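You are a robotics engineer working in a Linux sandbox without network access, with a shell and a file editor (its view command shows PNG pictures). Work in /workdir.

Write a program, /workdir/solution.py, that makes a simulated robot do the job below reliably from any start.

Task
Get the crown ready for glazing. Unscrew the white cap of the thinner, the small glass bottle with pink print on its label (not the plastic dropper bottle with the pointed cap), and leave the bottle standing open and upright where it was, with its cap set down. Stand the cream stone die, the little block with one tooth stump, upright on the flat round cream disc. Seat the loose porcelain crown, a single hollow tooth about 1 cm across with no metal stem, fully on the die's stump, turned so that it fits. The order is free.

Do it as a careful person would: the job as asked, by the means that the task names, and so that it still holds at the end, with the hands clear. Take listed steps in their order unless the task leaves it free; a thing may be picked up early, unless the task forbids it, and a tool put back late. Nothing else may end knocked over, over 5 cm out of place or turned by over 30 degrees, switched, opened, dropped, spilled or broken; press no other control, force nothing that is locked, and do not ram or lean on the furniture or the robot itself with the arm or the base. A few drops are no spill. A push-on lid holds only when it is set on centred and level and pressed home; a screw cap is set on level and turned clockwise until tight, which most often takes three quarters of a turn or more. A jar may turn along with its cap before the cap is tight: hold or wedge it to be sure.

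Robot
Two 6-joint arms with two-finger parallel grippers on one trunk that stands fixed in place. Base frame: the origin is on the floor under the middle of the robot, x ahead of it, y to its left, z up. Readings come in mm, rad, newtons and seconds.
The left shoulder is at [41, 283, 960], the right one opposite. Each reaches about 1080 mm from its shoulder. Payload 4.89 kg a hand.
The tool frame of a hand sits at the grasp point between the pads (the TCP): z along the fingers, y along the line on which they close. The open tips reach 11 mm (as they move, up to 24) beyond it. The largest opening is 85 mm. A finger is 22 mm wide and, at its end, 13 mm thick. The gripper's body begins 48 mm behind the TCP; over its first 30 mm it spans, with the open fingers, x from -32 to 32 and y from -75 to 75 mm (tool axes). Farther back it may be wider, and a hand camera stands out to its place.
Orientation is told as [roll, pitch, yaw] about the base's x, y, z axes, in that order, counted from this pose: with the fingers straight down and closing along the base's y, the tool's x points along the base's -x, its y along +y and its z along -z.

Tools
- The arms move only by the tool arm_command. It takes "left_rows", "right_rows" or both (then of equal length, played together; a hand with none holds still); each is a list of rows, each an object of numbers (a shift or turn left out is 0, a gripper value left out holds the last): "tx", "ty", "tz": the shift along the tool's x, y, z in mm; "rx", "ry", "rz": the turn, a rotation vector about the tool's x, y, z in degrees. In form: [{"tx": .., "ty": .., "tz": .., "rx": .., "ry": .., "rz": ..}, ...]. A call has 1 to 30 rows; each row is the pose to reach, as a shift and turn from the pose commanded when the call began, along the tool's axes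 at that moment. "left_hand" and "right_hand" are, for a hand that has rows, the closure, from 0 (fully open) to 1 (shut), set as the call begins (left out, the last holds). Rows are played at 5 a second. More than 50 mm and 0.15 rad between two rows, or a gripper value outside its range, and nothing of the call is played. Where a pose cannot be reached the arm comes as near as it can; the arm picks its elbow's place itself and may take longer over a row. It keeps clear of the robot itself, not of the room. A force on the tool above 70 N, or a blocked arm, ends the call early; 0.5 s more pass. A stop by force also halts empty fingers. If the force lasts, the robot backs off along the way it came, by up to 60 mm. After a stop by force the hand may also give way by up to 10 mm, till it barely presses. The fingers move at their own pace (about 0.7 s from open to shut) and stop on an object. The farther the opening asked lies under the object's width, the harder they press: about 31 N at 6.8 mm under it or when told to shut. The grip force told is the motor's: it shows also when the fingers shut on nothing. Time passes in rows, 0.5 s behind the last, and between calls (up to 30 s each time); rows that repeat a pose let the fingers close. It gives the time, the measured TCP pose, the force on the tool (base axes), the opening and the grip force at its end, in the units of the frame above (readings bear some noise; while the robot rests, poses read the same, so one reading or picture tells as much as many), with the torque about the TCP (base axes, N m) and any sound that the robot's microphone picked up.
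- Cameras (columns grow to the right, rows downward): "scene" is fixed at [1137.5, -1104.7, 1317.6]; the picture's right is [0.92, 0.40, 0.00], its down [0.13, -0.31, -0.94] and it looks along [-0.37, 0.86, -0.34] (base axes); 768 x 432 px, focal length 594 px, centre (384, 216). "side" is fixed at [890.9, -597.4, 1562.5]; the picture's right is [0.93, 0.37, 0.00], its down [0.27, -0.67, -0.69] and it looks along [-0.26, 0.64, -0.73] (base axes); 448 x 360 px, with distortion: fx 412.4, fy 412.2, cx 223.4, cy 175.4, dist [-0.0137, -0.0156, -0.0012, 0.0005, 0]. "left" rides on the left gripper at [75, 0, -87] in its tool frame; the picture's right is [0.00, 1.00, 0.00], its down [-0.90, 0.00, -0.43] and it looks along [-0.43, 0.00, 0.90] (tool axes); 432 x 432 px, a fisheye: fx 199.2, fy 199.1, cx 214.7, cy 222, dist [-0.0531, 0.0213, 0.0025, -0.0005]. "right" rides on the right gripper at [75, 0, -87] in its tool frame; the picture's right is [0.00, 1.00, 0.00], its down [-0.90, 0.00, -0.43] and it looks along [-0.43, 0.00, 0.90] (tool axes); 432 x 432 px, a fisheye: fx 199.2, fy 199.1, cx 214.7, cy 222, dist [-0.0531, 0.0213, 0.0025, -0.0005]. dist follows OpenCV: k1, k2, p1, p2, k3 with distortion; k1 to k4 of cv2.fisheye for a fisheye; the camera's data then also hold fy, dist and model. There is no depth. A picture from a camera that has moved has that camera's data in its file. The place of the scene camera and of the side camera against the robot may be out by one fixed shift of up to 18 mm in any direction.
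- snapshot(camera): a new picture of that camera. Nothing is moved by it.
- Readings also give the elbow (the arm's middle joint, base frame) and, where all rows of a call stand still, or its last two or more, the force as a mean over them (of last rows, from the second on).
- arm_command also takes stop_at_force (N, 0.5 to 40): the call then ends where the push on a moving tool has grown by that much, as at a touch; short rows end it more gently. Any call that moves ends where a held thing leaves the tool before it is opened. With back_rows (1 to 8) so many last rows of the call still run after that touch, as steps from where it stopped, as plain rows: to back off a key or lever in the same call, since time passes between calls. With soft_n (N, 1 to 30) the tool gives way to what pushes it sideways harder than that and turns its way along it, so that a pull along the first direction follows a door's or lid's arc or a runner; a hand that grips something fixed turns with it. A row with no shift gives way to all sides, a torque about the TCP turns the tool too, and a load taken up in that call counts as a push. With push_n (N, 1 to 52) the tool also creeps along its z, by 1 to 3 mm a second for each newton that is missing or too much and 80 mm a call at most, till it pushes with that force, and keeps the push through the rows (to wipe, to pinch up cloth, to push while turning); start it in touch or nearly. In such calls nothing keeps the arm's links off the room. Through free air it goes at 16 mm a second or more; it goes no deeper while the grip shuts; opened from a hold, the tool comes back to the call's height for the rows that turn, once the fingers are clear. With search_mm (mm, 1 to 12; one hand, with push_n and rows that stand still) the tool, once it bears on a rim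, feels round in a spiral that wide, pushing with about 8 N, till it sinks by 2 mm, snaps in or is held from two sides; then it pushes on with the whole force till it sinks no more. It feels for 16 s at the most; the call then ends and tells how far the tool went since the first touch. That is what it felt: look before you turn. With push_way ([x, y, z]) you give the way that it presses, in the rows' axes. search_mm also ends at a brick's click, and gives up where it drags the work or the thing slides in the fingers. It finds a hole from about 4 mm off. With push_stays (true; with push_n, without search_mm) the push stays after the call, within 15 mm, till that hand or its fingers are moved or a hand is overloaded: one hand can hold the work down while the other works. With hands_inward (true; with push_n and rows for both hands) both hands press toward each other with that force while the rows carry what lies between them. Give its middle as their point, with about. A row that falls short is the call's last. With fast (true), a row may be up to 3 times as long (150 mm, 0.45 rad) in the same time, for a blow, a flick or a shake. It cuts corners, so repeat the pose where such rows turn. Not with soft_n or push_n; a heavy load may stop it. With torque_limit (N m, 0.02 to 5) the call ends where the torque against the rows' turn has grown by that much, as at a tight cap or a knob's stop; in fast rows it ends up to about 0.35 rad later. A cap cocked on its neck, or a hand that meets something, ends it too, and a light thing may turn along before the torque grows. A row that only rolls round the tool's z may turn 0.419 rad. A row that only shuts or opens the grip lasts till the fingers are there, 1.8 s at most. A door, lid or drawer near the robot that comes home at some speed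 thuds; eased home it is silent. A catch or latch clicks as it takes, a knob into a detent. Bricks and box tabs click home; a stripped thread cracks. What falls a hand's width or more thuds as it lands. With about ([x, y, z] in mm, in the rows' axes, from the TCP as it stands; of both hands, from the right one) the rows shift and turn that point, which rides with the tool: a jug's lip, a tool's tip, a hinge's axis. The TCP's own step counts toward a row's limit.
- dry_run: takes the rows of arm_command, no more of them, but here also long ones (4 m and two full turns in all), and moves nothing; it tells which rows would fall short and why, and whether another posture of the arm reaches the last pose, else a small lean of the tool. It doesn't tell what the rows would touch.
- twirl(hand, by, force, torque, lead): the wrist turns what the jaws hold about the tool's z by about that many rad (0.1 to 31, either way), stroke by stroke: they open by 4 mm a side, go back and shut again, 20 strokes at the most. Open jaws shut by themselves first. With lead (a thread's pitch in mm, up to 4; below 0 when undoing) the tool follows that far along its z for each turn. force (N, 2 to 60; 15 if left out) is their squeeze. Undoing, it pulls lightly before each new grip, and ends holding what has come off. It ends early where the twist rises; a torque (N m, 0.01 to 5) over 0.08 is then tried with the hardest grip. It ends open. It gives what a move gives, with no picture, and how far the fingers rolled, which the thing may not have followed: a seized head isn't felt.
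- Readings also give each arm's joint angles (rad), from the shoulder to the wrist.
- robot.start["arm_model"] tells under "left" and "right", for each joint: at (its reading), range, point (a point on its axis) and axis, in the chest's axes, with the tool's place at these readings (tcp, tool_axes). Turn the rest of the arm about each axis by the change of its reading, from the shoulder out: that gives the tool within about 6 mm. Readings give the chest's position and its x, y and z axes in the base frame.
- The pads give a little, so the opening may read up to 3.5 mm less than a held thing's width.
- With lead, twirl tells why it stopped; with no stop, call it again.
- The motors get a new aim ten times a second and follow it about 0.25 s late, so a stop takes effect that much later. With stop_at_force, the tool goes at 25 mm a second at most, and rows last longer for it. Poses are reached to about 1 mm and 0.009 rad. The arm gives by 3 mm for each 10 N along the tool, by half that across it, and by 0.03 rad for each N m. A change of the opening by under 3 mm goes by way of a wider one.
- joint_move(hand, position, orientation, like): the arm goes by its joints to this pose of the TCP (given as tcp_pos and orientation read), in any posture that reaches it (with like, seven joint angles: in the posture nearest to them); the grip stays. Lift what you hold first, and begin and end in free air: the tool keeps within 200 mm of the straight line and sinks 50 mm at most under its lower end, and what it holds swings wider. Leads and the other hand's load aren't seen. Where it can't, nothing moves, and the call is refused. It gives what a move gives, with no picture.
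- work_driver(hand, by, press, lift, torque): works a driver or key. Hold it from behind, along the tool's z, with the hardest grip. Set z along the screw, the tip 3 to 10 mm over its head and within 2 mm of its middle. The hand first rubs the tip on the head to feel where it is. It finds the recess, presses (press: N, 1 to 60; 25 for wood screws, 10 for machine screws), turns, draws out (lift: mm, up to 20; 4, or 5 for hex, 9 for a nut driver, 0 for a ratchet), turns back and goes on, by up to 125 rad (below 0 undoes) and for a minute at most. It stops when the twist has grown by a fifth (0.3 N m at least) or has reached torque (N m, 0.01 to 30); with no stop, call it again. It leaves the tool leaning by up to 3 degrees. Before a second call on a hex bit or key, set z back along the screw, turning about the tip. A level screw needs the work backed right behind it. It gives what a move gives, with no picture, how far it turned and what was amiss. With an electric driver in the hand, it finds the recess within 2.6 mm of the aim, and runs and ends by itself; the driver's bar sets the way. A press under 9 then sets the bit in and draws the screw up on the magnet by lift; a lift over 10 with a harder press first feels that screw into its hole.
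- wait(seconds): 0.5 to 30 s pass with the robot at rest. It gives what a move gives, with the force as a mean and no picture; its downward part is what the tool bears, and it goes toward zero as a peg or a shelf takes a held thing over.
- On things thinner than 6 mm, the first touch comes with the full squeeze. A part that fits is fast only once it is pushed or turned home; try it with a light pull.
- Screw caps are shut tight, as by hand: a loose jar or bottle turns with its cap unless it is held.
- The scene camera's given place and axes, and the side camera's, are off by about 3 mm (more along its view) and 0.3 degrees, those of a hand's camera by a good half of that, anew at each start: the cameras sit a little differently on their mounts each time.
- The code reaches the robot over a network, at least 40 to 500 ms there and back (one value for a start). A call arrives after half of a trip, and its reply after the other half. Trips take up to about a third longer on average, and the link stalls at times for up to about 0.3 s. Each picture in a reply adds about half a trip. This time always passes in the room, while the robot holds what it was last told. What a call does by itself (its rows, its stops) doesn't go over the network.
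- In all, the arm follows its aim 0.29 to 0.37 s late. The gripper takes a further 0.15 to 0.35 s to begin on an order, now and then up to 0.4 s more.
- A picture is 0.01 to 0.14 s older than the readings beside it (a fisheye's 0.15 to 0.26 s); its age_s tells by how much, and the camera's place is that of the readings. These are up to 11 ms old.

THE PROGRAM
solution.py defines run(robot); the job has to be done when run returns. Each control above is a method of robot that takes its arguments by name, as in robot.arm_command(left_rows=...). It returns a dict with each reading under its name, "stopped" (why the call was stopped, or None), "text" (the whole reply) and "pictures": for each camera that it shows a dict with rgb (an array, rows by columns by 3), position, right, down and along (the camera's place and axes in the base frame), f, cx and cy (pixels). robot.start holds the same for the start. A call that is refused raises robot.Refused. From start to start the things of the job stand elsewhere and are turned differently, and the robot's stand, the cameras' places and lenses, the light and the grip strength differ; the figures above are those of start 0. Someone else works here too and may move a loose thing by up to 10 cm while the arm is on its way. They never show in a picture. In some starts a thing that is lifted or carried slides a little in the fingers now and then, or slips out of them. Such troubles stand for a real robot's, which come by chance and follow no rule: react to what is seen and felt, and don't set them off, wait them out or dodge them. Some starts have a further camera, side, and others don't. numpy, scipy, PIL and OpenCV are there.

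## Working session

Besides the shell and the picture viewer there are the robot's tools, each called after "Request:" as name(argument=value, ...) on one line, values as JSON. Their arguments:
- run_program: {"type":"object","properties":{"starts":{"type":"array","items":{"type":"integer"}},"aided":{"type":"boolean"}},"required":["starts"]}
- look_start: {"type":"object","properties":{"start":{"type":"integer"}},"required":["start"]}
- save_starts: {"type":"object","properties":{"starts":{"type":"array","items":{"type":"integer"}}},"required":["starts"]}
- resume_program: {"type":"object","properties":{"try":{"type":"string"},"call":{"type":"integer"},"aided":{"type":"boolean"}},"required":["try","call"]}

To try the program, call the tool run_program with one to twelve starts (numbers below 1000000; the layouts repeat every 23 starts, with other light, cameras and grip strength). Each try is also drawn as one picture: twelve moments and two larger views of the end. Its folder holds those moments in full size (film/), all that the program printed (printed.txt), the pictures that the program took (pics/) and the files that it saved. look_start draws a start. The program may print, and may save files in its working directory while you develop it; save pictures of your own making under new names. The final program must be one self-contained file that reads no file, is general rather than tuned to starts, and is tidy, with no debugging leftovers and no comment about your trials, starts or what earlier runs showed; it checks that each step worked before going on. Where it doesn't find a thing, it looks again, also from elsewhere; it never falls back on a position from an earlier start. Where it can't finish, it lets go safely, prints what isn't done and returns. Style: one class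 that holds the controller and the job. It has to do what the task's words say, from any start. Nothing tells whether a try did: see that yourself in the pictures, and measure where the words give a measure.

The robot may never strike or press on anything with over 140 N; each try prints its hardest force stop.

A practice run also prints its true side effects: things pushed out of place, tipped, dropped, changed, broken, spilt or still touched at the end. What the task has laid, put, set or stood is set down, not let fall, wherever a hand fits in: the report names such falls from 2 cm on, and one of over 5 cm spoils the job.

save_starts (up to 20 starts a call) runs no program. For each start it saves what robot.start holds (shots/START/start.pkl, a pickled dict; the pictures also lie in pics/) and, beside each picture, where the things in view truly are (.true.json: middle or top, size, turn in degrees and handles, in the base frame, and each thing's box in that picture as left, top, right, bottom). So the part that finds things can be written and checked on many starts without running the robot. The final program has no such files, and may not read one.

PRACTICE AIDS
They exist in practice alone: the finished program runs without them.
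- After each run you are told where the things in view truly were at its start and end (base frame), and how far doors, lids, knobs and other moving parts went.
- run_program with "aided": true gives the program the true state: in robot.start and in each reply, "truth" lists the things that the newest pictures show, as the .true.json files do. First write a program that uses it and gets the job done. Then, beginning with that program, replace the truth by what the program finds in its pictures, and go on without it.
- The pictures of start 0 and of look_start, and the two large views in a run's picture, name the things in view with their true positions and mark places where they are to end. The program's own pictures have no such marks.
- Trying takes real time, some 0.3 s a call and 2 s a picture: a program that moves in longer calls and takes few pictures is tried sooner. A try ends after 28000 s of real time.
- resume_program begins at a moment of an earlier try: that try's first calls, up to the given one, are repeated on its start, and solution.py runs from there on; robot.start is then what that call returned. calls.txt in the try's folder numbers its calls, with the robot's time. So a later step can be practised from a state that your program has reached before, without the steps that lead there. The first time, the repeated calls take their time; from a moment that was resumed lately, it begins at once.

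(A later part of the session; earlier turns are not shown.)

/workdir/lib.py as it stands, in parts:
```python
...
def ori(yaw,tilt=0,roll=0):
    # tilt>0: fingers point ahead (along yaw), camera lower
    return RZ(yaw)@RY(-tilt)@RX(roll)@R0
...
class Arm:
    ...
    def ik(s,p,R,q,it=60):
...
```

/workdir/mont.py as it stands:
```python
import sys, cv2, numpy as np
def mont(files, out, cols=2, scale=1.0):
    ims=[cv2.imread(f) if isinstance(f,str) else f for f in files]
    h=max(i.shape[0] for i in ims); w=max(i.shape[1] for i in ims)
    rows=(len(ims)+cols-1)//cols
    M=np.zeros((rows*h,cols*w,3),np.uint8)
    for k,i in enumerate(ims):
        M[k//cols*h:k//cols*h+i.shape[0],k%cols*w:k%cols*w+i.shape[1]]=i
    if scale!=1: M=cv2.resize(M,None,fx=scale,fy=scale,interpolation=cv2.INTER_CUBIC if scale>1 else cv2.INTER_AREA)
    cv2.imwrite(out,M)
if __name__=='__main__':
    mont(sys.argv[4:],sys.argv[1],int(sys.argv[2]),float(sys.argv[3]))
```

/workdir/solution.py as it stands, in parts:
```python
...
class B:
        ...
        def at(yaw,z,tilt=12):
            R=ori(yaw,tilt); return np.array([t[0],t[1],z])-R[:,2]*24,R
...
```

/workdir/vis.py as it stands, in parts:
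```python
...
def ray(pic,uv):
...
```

```bash
cd /workdir; cat > edge1.py <<'EOF'
from vis import *
import json,time,glob
from scipy.optimize import least_squares
def truth(i):
    t={}
    for f in glob.glob(f'shots/{i}/pics/*.true.json'):
        d=json.load(open(f)); L=d if isinstance(d,list) else d.get('things',d)
        for x in L: t[x['name']]=x
    return t
def find_edge(pics):
    sets=[]
    for pic in pics:
        hsv=cv2.cvtColor(cv2.GaussianBlur(pic['rgb'],(3,3),0),cv2.COLOR_RGB2HSV)
        wood=cv2.inRange(hsv,(5,110,60),(19,255,255))
        soft=cv2.GaussianBlur(wood.astype(np.float32),(0,0),1.5)
        r,c=np.nonzero(wood>cv2.erode(wood,None))
        g=np.stack([cv2.Sobel(soft,-1,1,0)[r,c],cv2.Sobel(soft,-1,0,1)[r,c]],1); g/=np.linalg.norm(g,axis=1)[:,None]+1e-6
        uv=np.stack([c,r],1).astype(float); t=np.stack([-g[:,1],g[:,0]],1)
        a,b,o=[ray(pic,x) for x in(uv,uv+t,uv-g)]
        k=a[:,2]<-0.5
        a,b,o=[x[k,:2]/-x[k,2:] for x in(a,b,o)]
        n=(b-a)@np.array([[0,1.],[-1,0]]); n/=np.linalg.norm(n,axis=1)[:,None]+1e-12; n*=np.sign(((o-a)*n).sum(1))[:,None]
        sets.append((pic['position'],a,n))
    best=(0,)
    bins=np.arange(150,800,3.)
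    for ang in np.radians(np.arange(-90,90.1,1)):
        N=np.array([np.cos(ang),np.sin(ang)])
        S=[(c,a[n@N>0.9]@N) for c,a,n in sets]
        if min(len(s) for c,s in S)<30: continue
        for z in np.arange(600,950,5.):
            H=np.prod([np.convolve(np.histogram(c[:2]@N+s*(c[2]-z),bins)[0],[1,1,1],'same') for c,s in S],0)
            if H.max()>best[0]: best=(H.max(),ang,bins[H.argmax()]+1.5,z)
    x=np.array(best[1:])
    def res(x):
        N=np.array([np.cos(x[0]),np.sin(x[0])])
        return np.concatenate([(c[:2]+a*(c[2]-x[2]))@N-x[1] for c,a,n in sets])
    N=np.array([np.cos(x[0]),np.sin(x[0])])
    k=(abs(res(x))<8)&np.concatenate([n@N>0.9 for c,a,n in sets])
    x=least_squares(lambda x:res(x)[k],x,loss='cauchy').x
    return x,best[0]
if __name__=='__main__':
  for i in range(40):
    s=pickle.load(open(f'shots/{i}/start.pkl','rb')); t0=time.time()
    x,sc=find_edge([s['pictures'][c] for c in('left','right')])
    b=np.array(truth(i)['thinner bottle']['centre'][:2]); N=np.array([np.cos(x[0]),np.sin(x[0])])
    print(i,round(np.degrees(x[0]),1),np.round(x[1:],1),sc,'bottle v',round(b@N-x[1],1),round(time.time()-t0,2),s['left_tcp_pos'],s['right_tcp_pos'])
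EOF
python edge1.py
```

```text
0 45.2 [376.6 762.1] 78824 bottle v 152.1 0.57 [514.5, 222.5, 1100.0] [560.6, -314.5, 1055.9]
1 45.2 [425.3 753.4] 26827 bottle v 152.3 0.82 [529.0, 184.5, 1102.8] [559.2, -265.9, 1102.1]
2 45.0 [476.4 760.4] 88917 bottle v 153.1 0.56 [513.0, 225.9, 1077.3] [631.2, -209.4, 1016.6]
3 45.2 [475.3 760.1] 67440 bottle v 152.4 0.71 [585.9, 275.8, 1058.3] [516.8, -217.0, 1107.6]
4 45.2 [424.2 758.7] 85263 bottle v 153.3 0.81 [520.5, 207.9, 1071.5] [623.6, -241.1, 1101.6]
5 44.9 [478.5 758.5] 96672 bottle v 152.4 0.45 [513.6, 223.6, 1046.1] [538.9, -154.9, 1059.9]
6 45.1 [376.3 757. ] 72657 bottle v 152.6 0.52 [520.5, 207.7, 1085.6] [654.3, -385.6, 1024.8]
7 44.8 [477.3 754.8] 61815 bottle v 154.6 0.5 [491.5, 269.1, 1090.6] [575.3, -149.7, 1069.1]
8 45.2 [426.4 753.5] 53928 bottle v 151.6 0.7 [529.9, 183.1, 1063.7] [543.4, -340.1, 1072.8]
9 45.2 [373.2 754.4] 62652 bottle v 155.1 0.7 [546.7, 123.4, 1084.7] [656.2, -369.1, 1086.7]
10 45.1 [475.6 752.5] 81324 bottle v 152.9 0.45 [518.9, 211.4, 1022.4] [673.8, -313.0, 1061.9]
11 45.2 [376.9 757.1] 58464 bottle v 151.3 0.49 [527.0, 190.3, 1053.8] [518.4, -302.2, 1092.6]
12 45.3 [376.1 750.4] 88044 bottle v 150.7 0.47 [500.6, 252.2, 1017.9] [617.3, -264.6, 1013.6]
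13 45.0 [374.5 758.6] 63987 bottle v 155.3 0.47 [527.1, 191.1, 1064.1] [662.8, -436.0, 1040.3]
14 45.2 [427.7 747.1] 90146 bottle v 150.9 0.65 [534.5, 168.5, 1020.7] [531.5, -177.8, 1011.1]
15 45.1 [374.9 755. ] 106051 bottle v 153.4 0.52 [543.3, 137.9, 1085.7] [702.1, -376.0, 1049.3]
16 45.0 [422.3 763.9] 78204 bottle v 157.5 0.47 [584.6, 243.5, 1035.9] [542.6, -263.1, 1098.0]
17 45.0 [427.6 754.6] 81400 bottle v 153.1 0.54 [516.0, 218.1, 1064.8] [657.8, -200.8, 1047.2]
18 44.9 [376.1 758.8] 113230 bottle v 155.7 0.48 [441.8, 172.2, 1017.7] [506.6, -239.8, 1081.7]
19 45.1 [426.  756.9] 85608 bottle v 153.0 0.45 [570.8, 269.3, 1015.5] [697.4, -359.0, 1061.0]
20 44.8 [477.  760.7] 91740 bottle v 154.7 0.51 [522.0, 204.0, 1001.7] [668.3, -208.2, 1045.5]
21 45.1 [427.3 756.7] 66548 bottle v 151.3 0.6 [541.7, 144.0, 1037.6] [688.1, -382.6, 1075.4]
22 45.1 [475.5 754.6] 78660 bottle v 153.8 0.65 [493.4, 266.2, 1032.3] [546.9, -123.1, 1079.4]
23 45.0 [378.7 755. ] 73480 bottle v 151.2 0.48 [512.7, 226.5, 1030.8] [567.5, -325.1, 1077.7]
24 45.1 [424.1 763.1] 61938 bottle v 155.2 0.7 [567.1, 263.9, 1014.6] [638.8, -312.2, 1025.3]
25 45.1 [475.4 759.4] 72680 bottle v 153.1 0.45 [509.6, 233.5, 1045.1] [682.1, -304.7, 1007.6]
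26 45.1 [474.4 758.7] 46250 bottle v 155.0 0.48 [495.1, 262.4, 1109.1] [670.1, -314.7, 1021.8]
27 44.9 [422.6 727.8] 47967 bottle v 157.8 0.5 [510.2, 232.4, 1085.4] [548.6, -279.5, 1009.7]
28 45.0 [475.4 761.9] 61776 bottle v 154.6 0.46 [507.6, 237.5, 1096.7] [601.5, -154.7, 1035.7]
29 45.1 [376.8 755.4] 109892 bottle v 152.2 0.46 [541.0, 147.4, 1064.0] [667.0, -318.5, 1079.4]
30 45.0 [472.6 761.2] 36448 bottle v 158.0 0.47 [476.3, 295.5, 1066.3] [664.7, -271.4, 1039.9]
31 45.0 [422.3 762.8] 65780 bottle v 158.5 0.77 [539.9, 150.8, 1099.5] [589.7, -301.0, 1094.2]
32 45.2 [374.1 755.1] 64625 bottle v 154.0 0.58 [526.0, 193.3, 1082.4] [567.2, -389.2, 1066.6]
33 44.9 [473.  727.4] 59899 bottle v 157.7 0.55 [577.7, 231.5, 1039.7] [589.1, -250.2, 1008.2]
34 44.8 [378.  759.8] 110808 bottle v 154.0 0.81 [541.1, 146.3, 1031.0] [651.0, -263.5, 1080.9]
35 45.1 [376.4 754.5] 100386 bottle v 152.9 0.46 [515.8, 219.7, 1058.0] [608.4, -313.1, 1034.4]
36 45.0 [376.  755.5] 67840 bottle v 153.2 0.49 [537.8, 158.2, 1096.5] [521.6, -285.2, 1080.5]
37 44.9 [425.6 754.4] 43036 bottle v 155.6 0.59 [521.5, 205.2, 1092.9] [488.2, -275.4, 1079.1]
38 45.3 [374.8 751.8] 72610 bottle v 152.1 0.56 [539.1, 154.0, 1039.7] [566.0, -354.7, 1109.1]
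39 45.2 [424.2 761.2] 57534 bottle v 153.4 0.6 [518.8, 212.0, 1040.5] [539.0, -282.5, 1106.4]
```

```bash
cd /workdir; python -c "
import pickle,numpy as np
from lib import *
s=pickle.load(open('shots/0/start.pkl','rb'))
print(s['arm_model']['right']); print(s['chest position'])
A=Arm(s,'right'); q0=np.array(s['right_joint angles'])[A.J]
for z in (785,825,860,900):
  for yaw,tilt in ((0,0),(90,0),(15,20),(105,20),(-75,20),(195,20),(15,30),(105,30),(-75,30),(195,30)):
    q=q0.copy(); out=None
    for f in np.linspace(0,1,10): q,e=A.ik(np.array([760,-230,z]),ori(yaw*f,tilt*f),q)
    for r in np.arange(720,1100,4):
        p=np.array([60+r*np.cos(np.radians(15)),-420+r*np.sin(np.radians(15)),z]); R=ori(yaw,tilt)
        q,e=A.ik(p,R,q)
        if e>0.5: break
        w=p-242*R[:,2]; out=(r,round(np.hypot(w[0]-60,w[1]+420)),np.round(q,2))
    print(z,yaw,tilt,out)
"; cat runs/009_start14/calls.txt | head -30; cat runs/009_start14/printed.txt | head -60
```

```text
{'at': [-0.05777, 0.0267, 0.0, 1.76749, 1.7942, 1.57062, -0.05812], 'range': [[-2.96706, 2.96706], [-1.65806, 1.95477], [0.0, 0.0], [0.03491, 2.86234], [-1.15192, 4.76475], [-2.96706, 2.96706], [-3.05433, 3.05433]], 'point': [[60.0, -420.0, 0.0], [68.0, -282.2, 0.0], [68.0, -282.2, 0.0], [71.7, -413.7, 424.8], [453.3, -435.7, 338.0], [460.7, -308.9, 338.0], [560.5, -314.7, 238.0]], 'axis': [[0.0, 0.0, 1.0], [0.0577, 0.9983, 0.0], [0.0, 0.0, 0.0], [0.0577, 0.9983, 0.0], [-0.0577, -0.9983, 0.0], [-0.9983, 0.0577, -0.0001], [0.0001, 0.0002, -1.0]], 'slides': [False, False, False, False, False, False, False], 'tcp': [560.5, -314.7, 96.0], 'tool_axes': [[-1.0, -0.0004, -0.0001], [-0.0004, 1.0, 0.0002], [0.0001, 0.0002, -1.0]]}
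[0.3, -0.0, 960.0]
785 0 0 (np.int64(924), 924, array([0.12, 1.46, 0.06, 1.52, 1.57, 0.12]))
785 90 0 (np.int64(924), 924, array([ 0.12,  1.46,  0.06,  1.52,  1.57, -1.45]))
785 15 20 (np.int64(1000), 917, array([ 0.12,  1.46,  0.19,  1.99,  1.52, -0.14]))
785 105 20 (np.int64(920), 924, array([ 0.03,  1.46,  0.09,  1.46,  1.23, -1.82]))
785 -75 20 (np.int64(920), 924, array([0.21, 1.45, 0.13, 1.6 , 1.92, 1.51]))
785 195 20 None
785 15 30 (np.int64(1032), 911, array([ 0.11,  1.51,  0.17,  2.2 ,  1.5 , -0.13]))
785 105 30 (np.int64(916), 924, array([-0.02,  1.48,  0.06,  1.39,  1.07, -1.89]))
785 -75 30 (np.int64(916), 924, array([0.25, 1.46, 0.15, 1.62, 2.09, 1.55]))
785 195 30 None
825 0 0 (np.int64(920), 920, array([0.12, 1.42, 0.04, 1.46, 1.57, 0.12]))
825 90 0 (np.int64(920), 920, array([ 0.12,  1.42,  0.04,  1.46,  1.57, -1.46]))
825 15 20 (np.int64(1000), 917, array([ 0.12,  1.43,  0.14,  1.92,  1.52, -0.14]))
825 105 20 (np.int64(916), 920, array([ 0.03,  1.4 ,  0.09,  1.41,  1.23, -1.82]))
825 -75 20 (np.int64(916), 920, array([0.21, 1.39, 0.15, 1.56, 1.92, 1.51]))
825 195 20 None
825 15 30 (np.int64(1032), 911, array([ 0.11,  1.46,  0.16,  2.14,  1.5 , -0.13]))
825 105 30 (np.int64(912), 920, array([-0.02,  1.42,  0.09,  1.35,  1.07, -1.89]))
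825 -75 30 (np.int64(912), 920, array([0.25, 1.39, 0.19, 1.59, 2.09, 1.55]))
825 195 30 None
860 0 0 (np.int64(912), 912, array([0.11, 1.32, 0.16, 1.48, 1.57, 0.11]))
860 90 0 (np.int64(912), 912, array([ 0.11,  1.32,  0.16,  1.48,  1.57, -1.46]))
860 15 20 (np.int64(996), 913, array([ 0.11,  1.38,  0.16,  1.89,  1.52, -0.14]))
860 105 20 (np.int64(908), 912, array([ 0.02,  1.31,  0.19,  1.42,  1.23, -1.82]))
860 -75 20 (np.int64(912), 916, array([0.21, 1.35, 0.13, 1.5 , 1.92, 1.51]))
860 195 20 None
860 15 30 (np.int64(1032), 911, array([ 0.11,  1.45,  0.09,  2.06,  1.5 , -0.13]))
860 105 30 (np.int64(908), 916, array([-0.02,  1.39,  0.05,  1.29,  1.07, -1.89]))
860 -75 30 (np.int64(908), 916, array([0.25, 1.34, 0.19, 1.55, 2.09, 1.55]))
860 195 30 None
900 0 0 (np.int64(904), 904, array([0.11, 1.27, 0.16, 1.43, 1.57, 0.11]))
900 90 0 (np.int64(904), 904, array([ 0.11,  1.27,  0.16,  1.43,  1.57, -1.46]))
900 15 20 (np.int64(992), 909, array([ 0.11,  1.36,  0.1 ,  1.8 ,  1.52, -0.14]))
900 105 20 (np.int64(900), 904, array([ 0.02,  1.26,  0.19,  1.37,  1.23, -1.83]))
900 -75 20 (np.int64(904), 908, array([0.2 , 1.29, 0.16, 1.47, 1.92, 1.51]))
900 195 20 None
900 15 30 (np.int64(1028), 907, array([ 0.11,  1.4 ,  0.09,  2.02,  1.5 , -0.13]))
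900 105 30 (np.int64(900), 908, array([-0.02,  1.32,  0.1 ,  1.26,  1.07, -1.89]))
900 -75 30 (np.int64(904), 912, array([0.25, 1.33, 0.12, 1.46, 2.09, 1.55]))
900 195 30 None
1 1.5 s arm_command
2 3.9 s arm_command
3 4.1 s snapshot
4 8.7 s arm_command
5 12.3 s arm_command
6 14.5 s arm_command
7 16.0 s arm_command
8 18.2 s arm_command
9 18.4 s snapshot
10 21.0 s arm_command
11 22.8 s arm_command
12 24.3 s arm_command
13 26.5 s arm_command
14 28.6 s arm_command
15 28.8 s snapshot
16 29.9 s arm_command
17 31.4 s arm_command
18 34.2 s arm_command
19 35.9 s arm_command
20 37.3 s arm_command
21 39.4 s arm_command
22 41.6 s arm_command
23 41.8 s snapshot
24 42.8 s arm_command
25 44.2 s arm_command
26 47.0 s arm_command
27 48.9 s arm_command
28 50.2 s arm_command
29 52.4 s arm_command
30 54.6 s arm_command
move left [ 400.  250. 1020.] err [-1.7  1.3  0. ] [-0.004 -0.003 -0.   ] F [-0.9, -0.1, -0.2] w 85.3 
move right [ 720. -120.  900.] err [ 1.1 -0.4 -0.2] [0.001 0.003 0.003] F [-0.5, -1.1, 0.3] w 85.0 
move left [854.7  37.6 833.3] err [-0.2  1.5 -0.3] [ 0.004  0.005 -0.006] F [0.2, 0.2, 0.5] w 47.1 
move left [850.1 -15.8 788.3] err [ 0.1  0.6 -0.9] [ 0.002  0.004 -0.003] F [-0.3, 0.0, 0.0] w 47.1 
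grip left 1 24.5 43.3 [0.4, -0.2, -0.4] None
move left [850.1 -15.8 786.3] err [0.1 0.6 0.9] [-0.     0.003 -0.002] F [-0.5, -0.1, 2.9] w 24.5 
move right [845.8 -31.8 883.5] err [ 1.3 -0.3 -0.6] [ 0.002  0.    -0.   ] F [0.5, 0.2, -0.4] w 28.9 
move right [845.8 -31.8 839. ] err [0.3 0.2 1.1] [ 0.002  0.    -0.   ] F [0.8, -0.3, 0.1] w 28.9 
grip right 1 18.6 43.9 [-0.1, -0.2, -0.4] None
move right [847.4 -32.7 839.1] err [0.3 0.6 0.4] [ 0.004  0.001 -0.003] F [0.5, 0.0, -0.6] w 18.6 
  T [0.0, -0.02, -0.07] [-0.06, -0.03, 0.04] [0.5, 0.0, -0.6]
move right [851.5 -32.3 839.5] err [-0.5  0.1  0.5] [ 0.003 -0.    -0.001] F [-0.9, 2.4, -0.1] w 18.6 
  T [0.07, 0.02, 0.03] [0.04, 0.02, 0.02] [-0.9, 2.4, -0.1]
move right [851.5 -32.3 843.5] err [-0.3  0.2 -2.4] [-0.001 -0.001 -0.001] F [-0.2, 1.4, -6.1] w 18.6 
  pull [-0.2, 1.4, -6.1] [1.0, -1.3, 6.2] [851.2, -32.1, 841.1] 18.6
0 [('thinner bottle', [849.0, -29.0, 793.0], -45.0, 0), ('lid', [849.0, -28.0, 822.0], 24.0, 0)]
move right [851.5 -32.3 839.5] err [-0.3  0.3  0.5] [-0.001 -0.001 -0.001] F [0.3, -0.1, -0.5] w 18.6 
grip right 0.6705882352941177 28.2 0.1 [-0.2, 0.0, 0.8] None
move right [845.8 -31.8 839.4] err [ 0.3 -0.4 -0.3] [ 0.005 -0.     0.002] F [0.0, -1.0, 1.1] w 28.2 
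grip right 1 18.2 43.5 [1.0, -0.5, -0.6] None
move right [847.4 -32.7 839.5] err [ 0.4  0.1 -0.1] [-0.     0.001 -0.002] F [0.2, -1.1, -0.3] w 18.2 
  T [-0.01, 0.01, -0.05] [-0.1, 0.03, -0.02] [0.2, -1.1, -0.3]
move right [851.5 -32.3 839.9] err [ 0.1 -0.2  0. ] [-0.    -0.    -0.001] F [1.9, 0.4, -0.1] w 18.2 
  T [0.0, -0.05, -0.04] [-0.04, -0.01, 0.01] [1.9, 0.4, -0.1]
move right [851.5 -32.3 843.9] err [-0.1  0.  -2.3] [-0.001 -0.001 -0.003] F [1.7, -1.8, -7.6] w 18.2 
  pull [1.7, -1.8, -7.6] [-1.6, 0.3, 6.8] [851.4, -32.3, 841.6] 18.2
1 [('thinner bottle', [849.0, -28.0, 794.0], -45.0, 0), ('lid', [849.0, -28.0, 824.0], 94.0, 0)]
move right [851.5 -32.3 839.9] err [-0.3 -0.3 -0.2] [-0.001 -0.001 -0.003] F [1.7, -0.1, -2.7] w 18.2 
grip right 0.6705882352941177 28.4 0.1 [0.2, 0.7, -0.5] None
move right [845.8 -31.8 839.8] err [-0.1 -0.8  0.5] [-0.002 -0.001 -0.002] F [-0.2, 0.1, 0.6] w 28.4 
grip right 1 18.2 43.3 [-0.5, 0.5, -0.3] None
move right [847.4 -32.7 839.9] err [ 0.2 -0.3  0.7] [ 0.001  0.004 -0.   ] F [-0.1, -1.2, 2.1] w 18.2 
  T [-0.02, -0.07, 0.01] [-0.04, 0.03, 0.0] [-0.1, -1.2, 2.1]
move right [851.5 -32.3 840.3] err [ 0.4 -0.2  0.8] [-0.005  0.002 -0.005] F [-1.1, -3.5, 2.7] w 18.2 
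  T [-0.03, -0.02, -0.02] [-0.13, 0.05, 0.03] [-1.1, -3.5, 2.7]
move right [851.5 -32.3 844.3] err [ 0.4 -0.2 -1.7] [-0.006 -0.001  0.002] F [1.5, -0.1, -5.9] w 18.2 
  pull [1.5, -0.1, -5.9] [-0.2, 1.7, 5.5] [851.9, -32.5, 842.6] 18.2
2 [('thinner bottle', [849.0, -28.0, 793.0], -46.0, 0), ('lid', [849.0, -28.0, 824.0], 164.0, 0)]
move right [851.5 -32.3 840.3] err [0.4 0.2 1. ] [-0.006 -0.001  0.002] F [0.3, -1.9, -1.5] w 18.2 
grip right 0.6705882352941177 28.5 0.0 [-0.5, 0.0, 0.2] None
move right [845.8 -31.8 840.2] err [-0.1  0.4  0.6] [ 0.002  0.003 -0.003] F [-0.9, -0.6, -0.7] w 28.5 
grip right 1 18.5 44.0 [1.5, -0.9, 0.8] None
move right [847.4 -32.7 840.3] err [-0.3  0.3  0.8] [-0.001  0.     0.007] F [1.7, -1.4, 0.7] w 18.5 
  T [-0.02, -0.03, -0.03] [-0.11, -0.03, -0.03] [1.7, -1.4, 0.7]
move right [851.5 -32.3 840.7] err [0.  0.  0.9] [-0.004  0.004 -0.002] F [-1.5, -0.7, -0.1] w 18.5 
  T [-0.02, 0.02, -0.01] [-0.08, 0.04, 0.02] [-1.5, -0.7, -0.1]
move right [851.5 -32.3 844.7] err [ 0.8  0.4 -1.7] [-0.006  0.003 -0.004] F [-1.4, -1.0, -5.9] w 18.5 
  pull [-1.4, -1.0, -5.9] [1.6, 0.0, 6.7] [852.3, -31.9, 843.0] 18.5
3 [('thinner bottle', [850.0, -28.0, 793.0], -46.0, 0), ('lid', [850.0, -28.0, 825.0], -126.0, 0)]
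move right [851.5 -32.3 840.7] err [0.5 0.4 1.1] [-0.003  0.003 -0.003] F [-2.1, -0.6, 0.4] w 18.5 
grip right 0.6705882352941177 28.4 0.0 [0.3, -0.1, -0.7] None
move right [845.8 -31.8 840.6] err [ 0.3 -0.1  0.7] [ 0.004  0.003 -0.001] F [-0.7, 0.3, -0.1] w 28.4 
grip right 1 18.6 44.4 [0.2, -0.3, 0.6] None
move right [847.4 -32.7 840.7] err [-0.3 -0.3  0.9] [0.002 0.001 0.   ] F [2.2, -0.4, 1.5] w 18.6 
  T [-0.02, 0.0, 0.0] [-0.01, 0.01, 0.01] [2.2, -0.4, 1.5]
move right [851.5 -32.3 841.1] err [-0.2 -0.3  1.3] [ 0.003 -0.002  0.003] F [1.3, -0.1, 3.2] w 18.6 
  T [-0.03, 0.03, -0.04] [0.02, -0.03, 0.0] [1.3, -0.1, 3.2]
move right [851.5 -32.3 845.1] err [ 0.5  0.2 -1.7] [-0.001  0.001  0.002] F [-1.2, -1.0, -6.4] w 18.6 
  pull [-1.2, -1.0, -6.4] [1.0, 0.6, 4.9] [852.0, -32.1, 843.4] 18.6
4 [('thinner bottle', [850.0, -28.0, 793.0], -46.0, 0), ('lid', [850.0, -28.0, 826.0], -56.0, 0)]
```

```bash
cd /workdir; cat > core.py <<'EOF'
import cv2
import numpy as np
from scipy.optimize import least_squares
from scipy.spatial.transform import Rotation

CAMERA = np.array([75.0, 0.0, -87.0])
SHOULDER = {"left": np.array([60.0, 420.0]), "right": np.array([60.0, -420.0])}


class Job:
    def __init__(self, robot):
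        self.robot = robot
        self.state = dict(robot.start)
        self.aim = {}
        self.at = {hand: np.r_[self.state[hand + "_tcp_pos"], 0.0, 0.0] for hand in SHOULDER}

    @staticmethod
    def heading(yaw):
        return np.array([np.cos(np.radians(yaw)), np.sin(np.radians(yaw))])

    @staticmethod
    def axes(pose):
        return Rotation.from_euler("ZY", [pose[3], -pose[4]], degrees=True).as_matrix() * [-1, 1, -1]

    def measured(self, hand):
        turn = Rotation.from_euler("xyz", self.state[hand + "_orientation"]).as_matrix() * [-1, 1, -1]
        return np.array(self.state[hand + "_tcp_pos"], float), turn

    def call(self, name, **args):
        reply = getattr(self.robot, name)(**args)
        self.state.update(reply)
        return reply

    def rows(self, origin, poses):
        place, turn = origin
        return [dict(zip(("tx", "ty", "tz", "rx", "ry", "rz"), map(float, np.r_[
            (pose[:3] - place) @ turn, Rotation.from_matrix(turn.T @ self.axes(pose)).as_rotvec(degrees=True)])))
            for pose in poses]

    @staticmethod
    def spread(corners, step=45.0):
        poses = []
        for a, b in zip(corners, corners[1:]):
            count = int(np.ceil(max(np.linalg.norm((b - a)[:3]) / step, np.linalg.norm((b - a)[3:]) / 7.5, 1)))
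            poses += list(np.linspace(a, b, count + 1)[1:])
        return poses

    def play(self, hand, poses, chained=False, **options):
        for first in range(0, len(poses), 30):
            part = poses[first:first + 30]
            origin = self.aim[hand] if chained else self.measured(hand)
            reply = self.call("arm_command", **{hand + "_rows": self.rows(origin, part)}, **options)
            place, turn = self.measured(hand)
            self.at[hand], self.aim[hand] = part[-1], (part[-1][:3], self.axes(part[-1]))
            short = np.linalg.norm(place - part[-1][:3]) > 8 or \
                Rotation.from_matrix(turn.T @ self.axes(part[-1])).magnitude() > 0.05
            if reply["stopped"] or short:
                yaw = np.degrees(np.arctan2(-turn[0, 1], turn[1, 1]))
                yaw += 360 * np.round((min(part, key=lambda pose: np.linalg.norm(pose[:3] - place))[3] - yaw) / 360)
                self.at[hand] = np.r_[place, yaw, np.degrees(np.arctan2(turn[2, 0], -turn[2, 2]))]
                self.aim[hand] = place, turn
                return False
        return True

    def go(self, hand, *corners, step=45.0, hold=0, **options):
        poses = self.spread([self.at[hand], *map(np.array, corners)], step)
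        return self.play(hand, poses + poses[-1:] * hold, **options)

    @staticmethod
    def rays(picture, pixels):
        flat = (pixels - [picture["cx"], picture["cy"]]) / [picture["f"], picture["fy"]]
        bent = np.linalg.norm(flat, axis=-1, keepdims=True) + 1e-9
        angle = bent
        for _ in range(8):
            angle = bent / np.polyval([*picture["dist"][::-1], 1], angle ** 2)
        local = np.concatenate([flat * np.sin(angle) / bent, np.cos(angle)], axis=-1)
        return local @ np.array([picture["right"], picture["down"], picture["along"]])

    @staticmethod
    def wood(rgb):
        return cv2.inRange(cv2.cvtColor(cv2.GaussianBlur(rgb, (3, 3), 0), cv2.COLOR_RGB2HSV), (5, 110, 60), (19, 255, 255))

    def find_edge(self, pictures):
        sets = []
        for picture in pictures:
            wood = self.wood(picture["rgb"])
            soft = cv2.GaussianBlur(wood.astype(np.float32), (0, 0), 1.5)
            rim = wood > cv2.erode(wood, None)
            inward = np.stack([cv2.Sobel(soft, -1, 1, 0)[rim], cv2.Sobel(soft, -1, 0, 1)[rim]], axis=1)
            inward /= np.linalg.norm(inward, axis=1, keepdims=True) + 1e-6
            pixels = np.argwhere(rim)[:, ::-1]
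            rays = np.array([self.rays(picture, pixels + shift) for shift in (0, inward[:, ::-1] * [-1, 1], -inward)])
            rays = rays[:, rays[0, :, 2] < -0.5]
            here, onward, outward = rays[..., :2] / -rays[..., 2:]
            normal = (onward - here)[:, ::-1] * [-1, 1]
            normal *= np.sign(((outward - here) * normal).sum(axis=1, keepdims=True))
            sets.append((picture["position"], here, normal / (np.linalg.norm(normal, axis=1, keepdims=True) + 1e-12)))
        best, bins = (0, 0, 0, 0), np.arange(150, 800, 3.0)
        for yaw in range(-90, 91):
            inland = self.heading(yaw)
            slopes = [(eye, here[normal @ inland > 0.9] @ inland) for eye, here, normal in sets]
            if min(len(slope) for _, slope in slopes) < 30:
                continue
            for top in range(600, 950, 5):
                votes = np.prod([np.convolve(np.histogram(eye[:2] @ inland + slope * (eye[2] - top), bins)[0], [1, 1, 1], "same")
                                 for eye, slope in slopes], axis=0)
                best = max(best, (votes.max(), yaw, bins[votes.argmax()] + 1.5, top))
        _, self.inland, self.edge, self.top = best

    def spot(self, along, inland):
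        return self.heading(self.inland - 90) * along + self.heading(self.inland) * (self.edge + inland)
EOF
cat > d1.py <<'EOF'

import pickle
def run(robot):
    j=Job(robot); log=[]
    def snap(c,tag):
        rep=j.call('snapshot',camera=c); log.append(dict(tag=tag,cam=c,pic=rep['pictures'][c],read={k:v for k,v in j.state.items() if k not in('pictures','arm_model')}))
    try:
        j.find_edge([robot.start['pictures'][h] for h in SHOULDER]); print(j.inland,j.edge,j.top)
        log.append(dict(tag='start',start=robot.start,edge=(j.inland,j.edge,j.top)))
        print(j.go('left',[330,380,1000,0,0]))
        st=[j.spot(u,30) for u in np.arange(1000,0,-10.)]
        st=[p for p in st if np.linalg.norm(p-SHOULDER['right'])<870 and p[1]<150]
        st=np.linspace(st[0],st[-1],6)
        for p in st:
            print(p,j.go('right',[*p,j.top+150,j.inland-90,0],hold=1),j.state['right_tcp_pos'])
            snap('right','survey')
        p=j.at['right'][:2]-j.heading(j.inland)*43
        print(j.go('right',[*p,j.top+85,j.inland-90,0],right_hand=1))
        print(j.go('right',[*p,j.top-20,j.inland-90,0],step=4,stop_at_force=3)); print(j.state['text'][:700]); print(j.state['right_tcp_pos'],j.state['right_wrist_force'])
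        print(j.go('right',j.at['right']+[0,0,50,0,0],right_hand=0))
        snap('right','near')
    finally:
        pickle.dump(log,open('log.pkl','wb'))
EOF
cat core.py d1.py > solution.py; python -c "
import solution,pickle,lib,numpy as np
print(np.abs(solution.Job.axes([0,0,0,33,21])-lib.ori(33,21)).max())
class R: start=pickle.load(open('shots/0/start.pkl','rb'))
j=solution.Job(R); j.find_edge([R.start['pictures'][h] for h in ('left','right')]); print(j.inland,j.edge,j.top)"
```

```text
1.1102230246251565e-16
45 376.5 765
```

Request:
run_program(starts=[0,1,2,4,6,9,12,13,19,22,27,33], aided=true)

```text
start 0: the program ran to its end; ended at 26 s after 17 calls; force stops 0; side effects: none; picture: runs/010_start0/film.png
truly, at the start (base frame, mm): thinner bottle middle [813.0, -63.0, 792.0], turned -45.0 degrees; stone die middle [629.0, -91.0, 773.0], turned -129.0 degrees; flat firing disc middle [936.0, -176.0, 764.0], turned -27.0 degrees; lamp head middle [660.0, 151.0, 1257.0], turned to -0.0 degrees (shut 0.0, open 35.0); upper lamp arm middle [584.0, 369.0, 1281.0], turned to -0.0 degrees (shut 0.0, open 45.0); lamp button middle [676.0, 111.0, 1302.0], slid to -0.0 (shut 0.0, open 3.0); lower lamp arm middle [530.0, 513.0, 1046.0], turned to -0.0 degrees (shut 0.0, open 25.0); syringe cap middle [601.0, 268.0, 767.0], turned 137.0 degrees; glaze syringe middle [638.0, 233.0, 767.0], turned 137.0 degrees; ceramic-tipped tweezers leaf middle [652.0, 246.0, 767.0], turned to 4.5 degrees (shut 0.0, open 4.0); ceramic-tipped tweezers middle [658.0, 245.0, 761.0], turned -45.0 degrees; syringe plunger middle [695.0, 179.0, 767.0], slid to -0.0 (shut 0.0, open 45.0); shade guide middle [671.0, 332.0, 766.0], turned 6.0 degrees; thin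 glaze brush middle [757.0, 212.0, 762.0], turned -47.0 degrees; lamp swivel middle [553.0, 520.0, 813.0], turned to -0.0 degrees (shut 0.0, open 100.0); shade tab middle [748.0, 116.0, 762.0], turned 46.0 degrees
truly, at the end (base frame, mm): thinner bottle middle [813.0, -63.0, 792.0], turned -45.0 degrees; stone die middle [629.0, -91.0, 773.0], turned -129.0 degrees; flat firing disc middle [936.0, -176.0, 764.0], turned -27.0 degrees; lower lamp arm middle [530.0, 513.0, 1046.0], turned to -0.0 degrees (shut 0.0, open 25.0); syringe cap middle [601.0, 268.0, 767.0], turned 137.0 degrees; glaze syringe middle [638.0, 233.0, 767.0], turned 137.0 degrees; ceramic-tipped tweezers leaf middle [652.0, 246.0, 767.0], turned to 4.5 degrees (shut 0.0, open 4.0); ceramic-tipped tweezers middle [658.0, 245.0, 761.0], turned -45.0 degrees; syringe plunger middle [695.0, 179.0, 767.0], slid to -0.0 (shut 0.0, open 45.0); shade tab middle [599.0, 347.0, 767.0], turned 6.0 degrees; lamp swivel middle [553.0, 520.0, 813.0], turned to -0.0 degrees (shut 0.0, open 100.0); shade tab middle [608.0, 349.0, 767.0], turned 6.0 degrees; shade tab middle [617.0, 351.0, 767.0], turned 6.0 degrees; shade tab middle [627.0, 349.0, 767.0], turned 6.0 degrees; shade tab middle [748.0, 116.0, 762.0], turned 46.0 degrees; shade guide middle [671.0, 332.0, 766.0], turned 6.0 degrees
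truly, parts that move: lamp head turns from 0 (shut) to 35 (open) degrees: -0 at the start, -0 to -0 on the way, -0 at the end; upper lamp arm turns from 0 (shut) to 45 (open) degrees: -0 at the start, -0 to -0 on the way, -0 at the end; lamp button slides from 0 (shut) to 3 (open) mm: -0 at the start, -0 to -0 on the way, -0 at the end; lower lamp arm turns from 0 (shut) to 25 (open) degrees: -0 at the start, -0 to -0 on the way, -0 at the end; ceramic-tipped tweezers leaf turns from 0 (shut) to 4 (open) degrees: 4.5 at the start, 4.5 to 4.5 on the way, 4.5 at the end; syringe plunger slides from 0 (shut) to 45 (open) mm: -0 at the start, -0 to -0 on the way, -0 at the end; lamp swivel turns from 0 (shut) to 100 (open) degrees: -0 at the start, -0 to -0 on the way, -0 at the end; powder jar lid turns from 0 (shut) to 170 (open) degrees: 128 at the start, 128 to 128 on the way, 128 at the end
45 376.5 765
True
[ 923.83500962 -348.95719652] True [923.5, -350.1, 915.3]
[ 824.84006025 -249.96224715] True [824.8, -248.7, 914.8]
[ 725.84511089 -150.96729778] True [724.5, -150.0, 912.7]
[626.85016152 -51.97234842] True [627.4, -53.7, 917.9]
[527.85521216  47.02260095] True [530.5, 46.7, 917.9]
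[428.86026279 146.01755032] True [427.5, 145.4, 912.8]
True
False
time_s: 23.9
left_tcp_pos: [331.2, 380.2, 1001.6]
left_orientation: [0.0, 0.0, 0.002]
left_wrist_force: [-0.1, -0.5, 0.3]
left_ft_torque: [0.02, 0.01, -0.03]
left_grip_width: 85.1
left_grip_force: 0.1
left_joint angles: [-0.367, -0.623, 0.0, 2.351, 1.728, 1.571, -0.365]
left_elbow: [-169.7, 323.3, 1305.3]
right_tcp_pos: [399.4, 115.0, 784.1]
right_orientation: [-0.003, 0.002, -0.78]
right_wrist_force: [-0.1, -0.3, 0.7]
right_ft_torque: [0.0, -0.04, 0.0]
right_grip_width: 0.2
right_grip_force: 24.9
right_joint angles: [0.792, 0.618, 0.0, 1.751, 2.363, 1.569, 1.573]
right_elbow: [226.2, -241.4, 1305.8]
right joints allow a turn about the tool's z of: [1.396, -4.538]
chest position: [0.3, -0.0,
[399.4, 115.0, 784.1] [-0.1, -0.3, 0.7]
True

start 1: the program ran to its end; ended at 22 s after 17 calls; force stops 0; side effects: none; picture: runs/010_start1/film.png
truly, at the start (base frame, mm): thinner bottle middle [884.0, -64.0, 792.0], turned -45.0 degrees; stone die middle [579.0, 86.0, 773.0], turned -41.0 degrees; flat firing disc middle [784.0, -159.0, 764.0], turned 37.0 degrees; lamp head middle [730.0, 151.0, 1257.0], turned to -0.0 degrees (shut 0.0, open 35.0); lower lamp arm middle [601.0, 513.0, 1046.0], turned to -0.0 degrees (shut 0.0, open 25.0); glaze syringe middle [709.0, 233.0, 767.0], turned 137.0 degrees; ceramic-tipped tweezers leaf middle [723.0, 246.0, 767.0], turned to 4.5 degrees (shut 0.0, open 4.0); ceramic-tipped tweezers middle [729.0, 245.0, 761.0], turned -45.0 degrees; syringe plunger middle [766.0, 179.0, 767.0], slid to -0.0 (shut 0.0, open 45.0); porcelain crown middle [735.0, 71.0, 765.0], turned -45.0 degrees; shade guide middle [742.0, 332.0, 766.0], turned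 5.0 degrees; shade tab middle [819.0, 116.0, 762.0], turned 46.0 degrees
truly, at the end (base frame, mm): thinner bottle middle [884.0, -64.0, 792.0], turned -45.0 degrees; stone die middle [579.0, 86.0, 773.0], turned -41.0 degrees; flat firing disc middle [784.0, -159.0, 764.0], turned 37.0 degrees; syringe cap middle [672.0, 268.0, 767.0], turned 137.0 degrees; glaze syringe middle [709.0, 233.0, 767.0], turned 137.0 degrees; porcelain crown middle [735.0, 71.0, 765.0], turned -45.0 degrees; ceramic-tipped tweezers leaf middle [723.0, 246.0, 767.0], turned to 4.5 degrees (shut 0.0, open 4.0); ceramic-tipped tweezers middle [729.0, 245.0, 761.0], turned -45.0 degrees; lower lamp arm middle [601.0, 513.0, 1046.0], turned to -0.0 degrees (shut 0.0, open 25.0); syringe plunger middle [766.0, 179.0, 767.0], slid to -0.0 (shut 0.0, open 45.0); shade tab middle [670.0, 346.0, 767.0], turned 5.0 degrees; shade tab middle [679.0, 348.0, 767.0], turned 5.0 degrees; shade tab middle [688.0, 350.0, 767.0], turned 5.0 degrees; shade tab middle [698.0, 349.0, 767.0], turned 5.0 degrees; shade tab middle [819.0, 116.0, 762.0], turned 46.0 degrees; shade guide middle [742.0, 332.0, 766.0], turned 5.0 degrees
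truly, parts that move: lamp head turns from 0 (shut) to 35 (open) degrees: -0 at the start, -0 to -0 on the way, -0 at the end; lower lamp arm turns from 0 (shut) to 25 (open) degrees: -0 at the start, -0 to -0 on the way, -0 at the end; ceramic-tipped tweezers leaf turns from 0 (shut) to 4 (open) degrees: 4.5 at the start, 4.5 to 4.5 on the way, 4.5 at the end; syringe plunger slides from 0 (shut) to 45 (open) mm: -0 at the start, -0 to -0 on the way, -0 at the end; lamp swivel turns from 0 (shut) to 100 (open) degrees: -0 at the start, -0 to -0 on the way, -0 at the end; locking tweezers leaf turns from 0 (shut) to 4 (open) degrees: 4.5 at the start, 4.5 to 4.5 on the way, 4.5 at the end; tweezers slide lock slides from 0 (shut) to 80 (open) mm: 0 at the start, 0 to 0 on the way, 0 at the end
45 427.5 755
True
[ 910.39998078 -263.39727599] True [910.9, -262.8, 905.9]
[ 828.37559416 -181.37288937] True [829.3, -180.7, 906.0]
[746.35120754 -99.34850276] True [745.6, -98.9, 903.0]
[664.32682092 -17.32411614] True [665.4, -16.7, 908.1]
[582.30243431  64.70027048] True [580.3, 62.9, 902.6]
[500.27804769 146.7246571 ] True [501.1, 147.1, 903.4]
True
False
time_s: 20.6
left_tcp_pos: [331.1, 380.3, 996.9]
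left_orientation: [0.0, 0.0, 0.0]
left_wrist_force: [-0.4, -0.1, -0.2]
left_ft_torque: [0.01, 0.0, -0.01]
left_grip_width: 85.2
left_grip_force: 0.0
left_joint angles: [-0.367, -0.621, 0.0, 2.363, 1.742, 1.571, -0.365]
left_elbow: [-168.0, 322.6, 1308.3]
right_tcp_pos: [468.6, 115.8, 783.8]
right_orientation: [-0.004, 0.002, -0.793]
right_wrist_force: [-0.6, 0.3, 1.2]
right_ft_torque: [-0.02, -0.01, 0.0]
right_grip_width: 0.0
right_grip_force: 28.9
right_joint angles: [0.719, 0.688, 0.0, 1.616, 2.3, 1.569, 1.511]
right_elbow: [259.1, -236.7, 1288.4]
right joints allow a turn about the tool's z of: [1.396, -4.538]
chest position: [-0.1, 0.1, 96
[468.6, 115.8, 783.8] [-0.6, 0.3, 1.2]
True

start 2: the program ran to its end; ended at 24 s after 17 calls; force stops 0; side effects: none; picture: runs/010_start2/film.png
truly, at the start (base frame, mm): thinner bottle middle [884.0, 7.0, 792.0], turned -45.0 degrees; stone die middle [646.0, 228.0, 773.0], turned -177.0 degrees; flat firing disc middle [909.0, -129.0, 764.0], turned -66.0 degrees; lamp head middle [730.0, 221.0, 1257.0], turned to -0.0 degrees (shut 0.0, open 35.0); syringe cap middle [672.0, 338.0, 767.0], turned 137.0 degrees; lower lamp arm middle [601.0, 584.0, 1046.0], turned to -0.0 degrees (shut 0.0, open 25.0); glaze syringe middle [709.0, 303.0, 767.0], turned 137.0 degrees; lid middle [884.0, 7.0, 820.0], turned -45.0 degrees; ceramic-tipped tweezers leaf middle [723.0, 316.0, 767.0], turned to 4.5 degrees (shut 0.0, open 4.0); ceramic-tipped tweezers middle [729.0, 316.0, 761.0], turned -45.0 degrees; porcelain crown middle [735.0, 141.0, 765.0], turned -45.0 degrees; syringe plunger middle [766.0, 249.0, 767.0], slid to -0.0 (shut 0.0, open 45.0); shade guide middle [742.0, 402.0, 766.0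], turned 5.0 degrees; shade tab middle [819.0, 187.0, 762.0], turned 46.0 degrees; thin glaze brush middle [827.0, 283.0, 762.0], turned -47.0 degrees
truly, at the end (base frame, mm): thinner bottle middle [884.0, 7.0, 792.0], turned -45.0 degrees; stone die middle [646.0, 228.0, 773.0], turned -177.0 degrees; flat firing disc middle [909.0, -129.0, 764.0], turned -66.0 degrees; porcelain crown middle [735.0, 141.0, 765.0], turned -45.0 degrees; glaze syringe middle [709.0, 303.0, 767.0], turned 137.0 degrees; syringe cap middle [672.0, 338.0, 767.0], turned 137.0 degrees; syringe plunger middle [766.0, 249.0, 767.0], slid to -0.0 (shut 0.0, open 45.0); ceramic-tipped tweezers leaf middle [723.0, 316.0, 767.0], turned to 4.5 degrees (shut 0.0, open 4.0); ceramic-tipped tweezers middle [729.0, 316.0, 761.0], turned -45.0 degrees; shade tab middle [819.0, 187.0, 762.0], turned 46.0 degrees; thin glaze brush middle [827.0, 283.0, 762.0], turned -47.0 degrees; lower lamp arm middle [601.0, 584.0, 1046.0], turned to -0.0 degrees (shut 0.0, open 25.0); shade guide middle [742.0, 402.0, 766.0], turned 5.0 degrees; lid middle [884.0, 7.0, 820.0], turned -45.0 degrees; shade tab middle [901.0, 109.0, 762.0], turned 33.0 degrees; shade tab middle [911.0, 126.0, 762.0], turned 55.0 degrees
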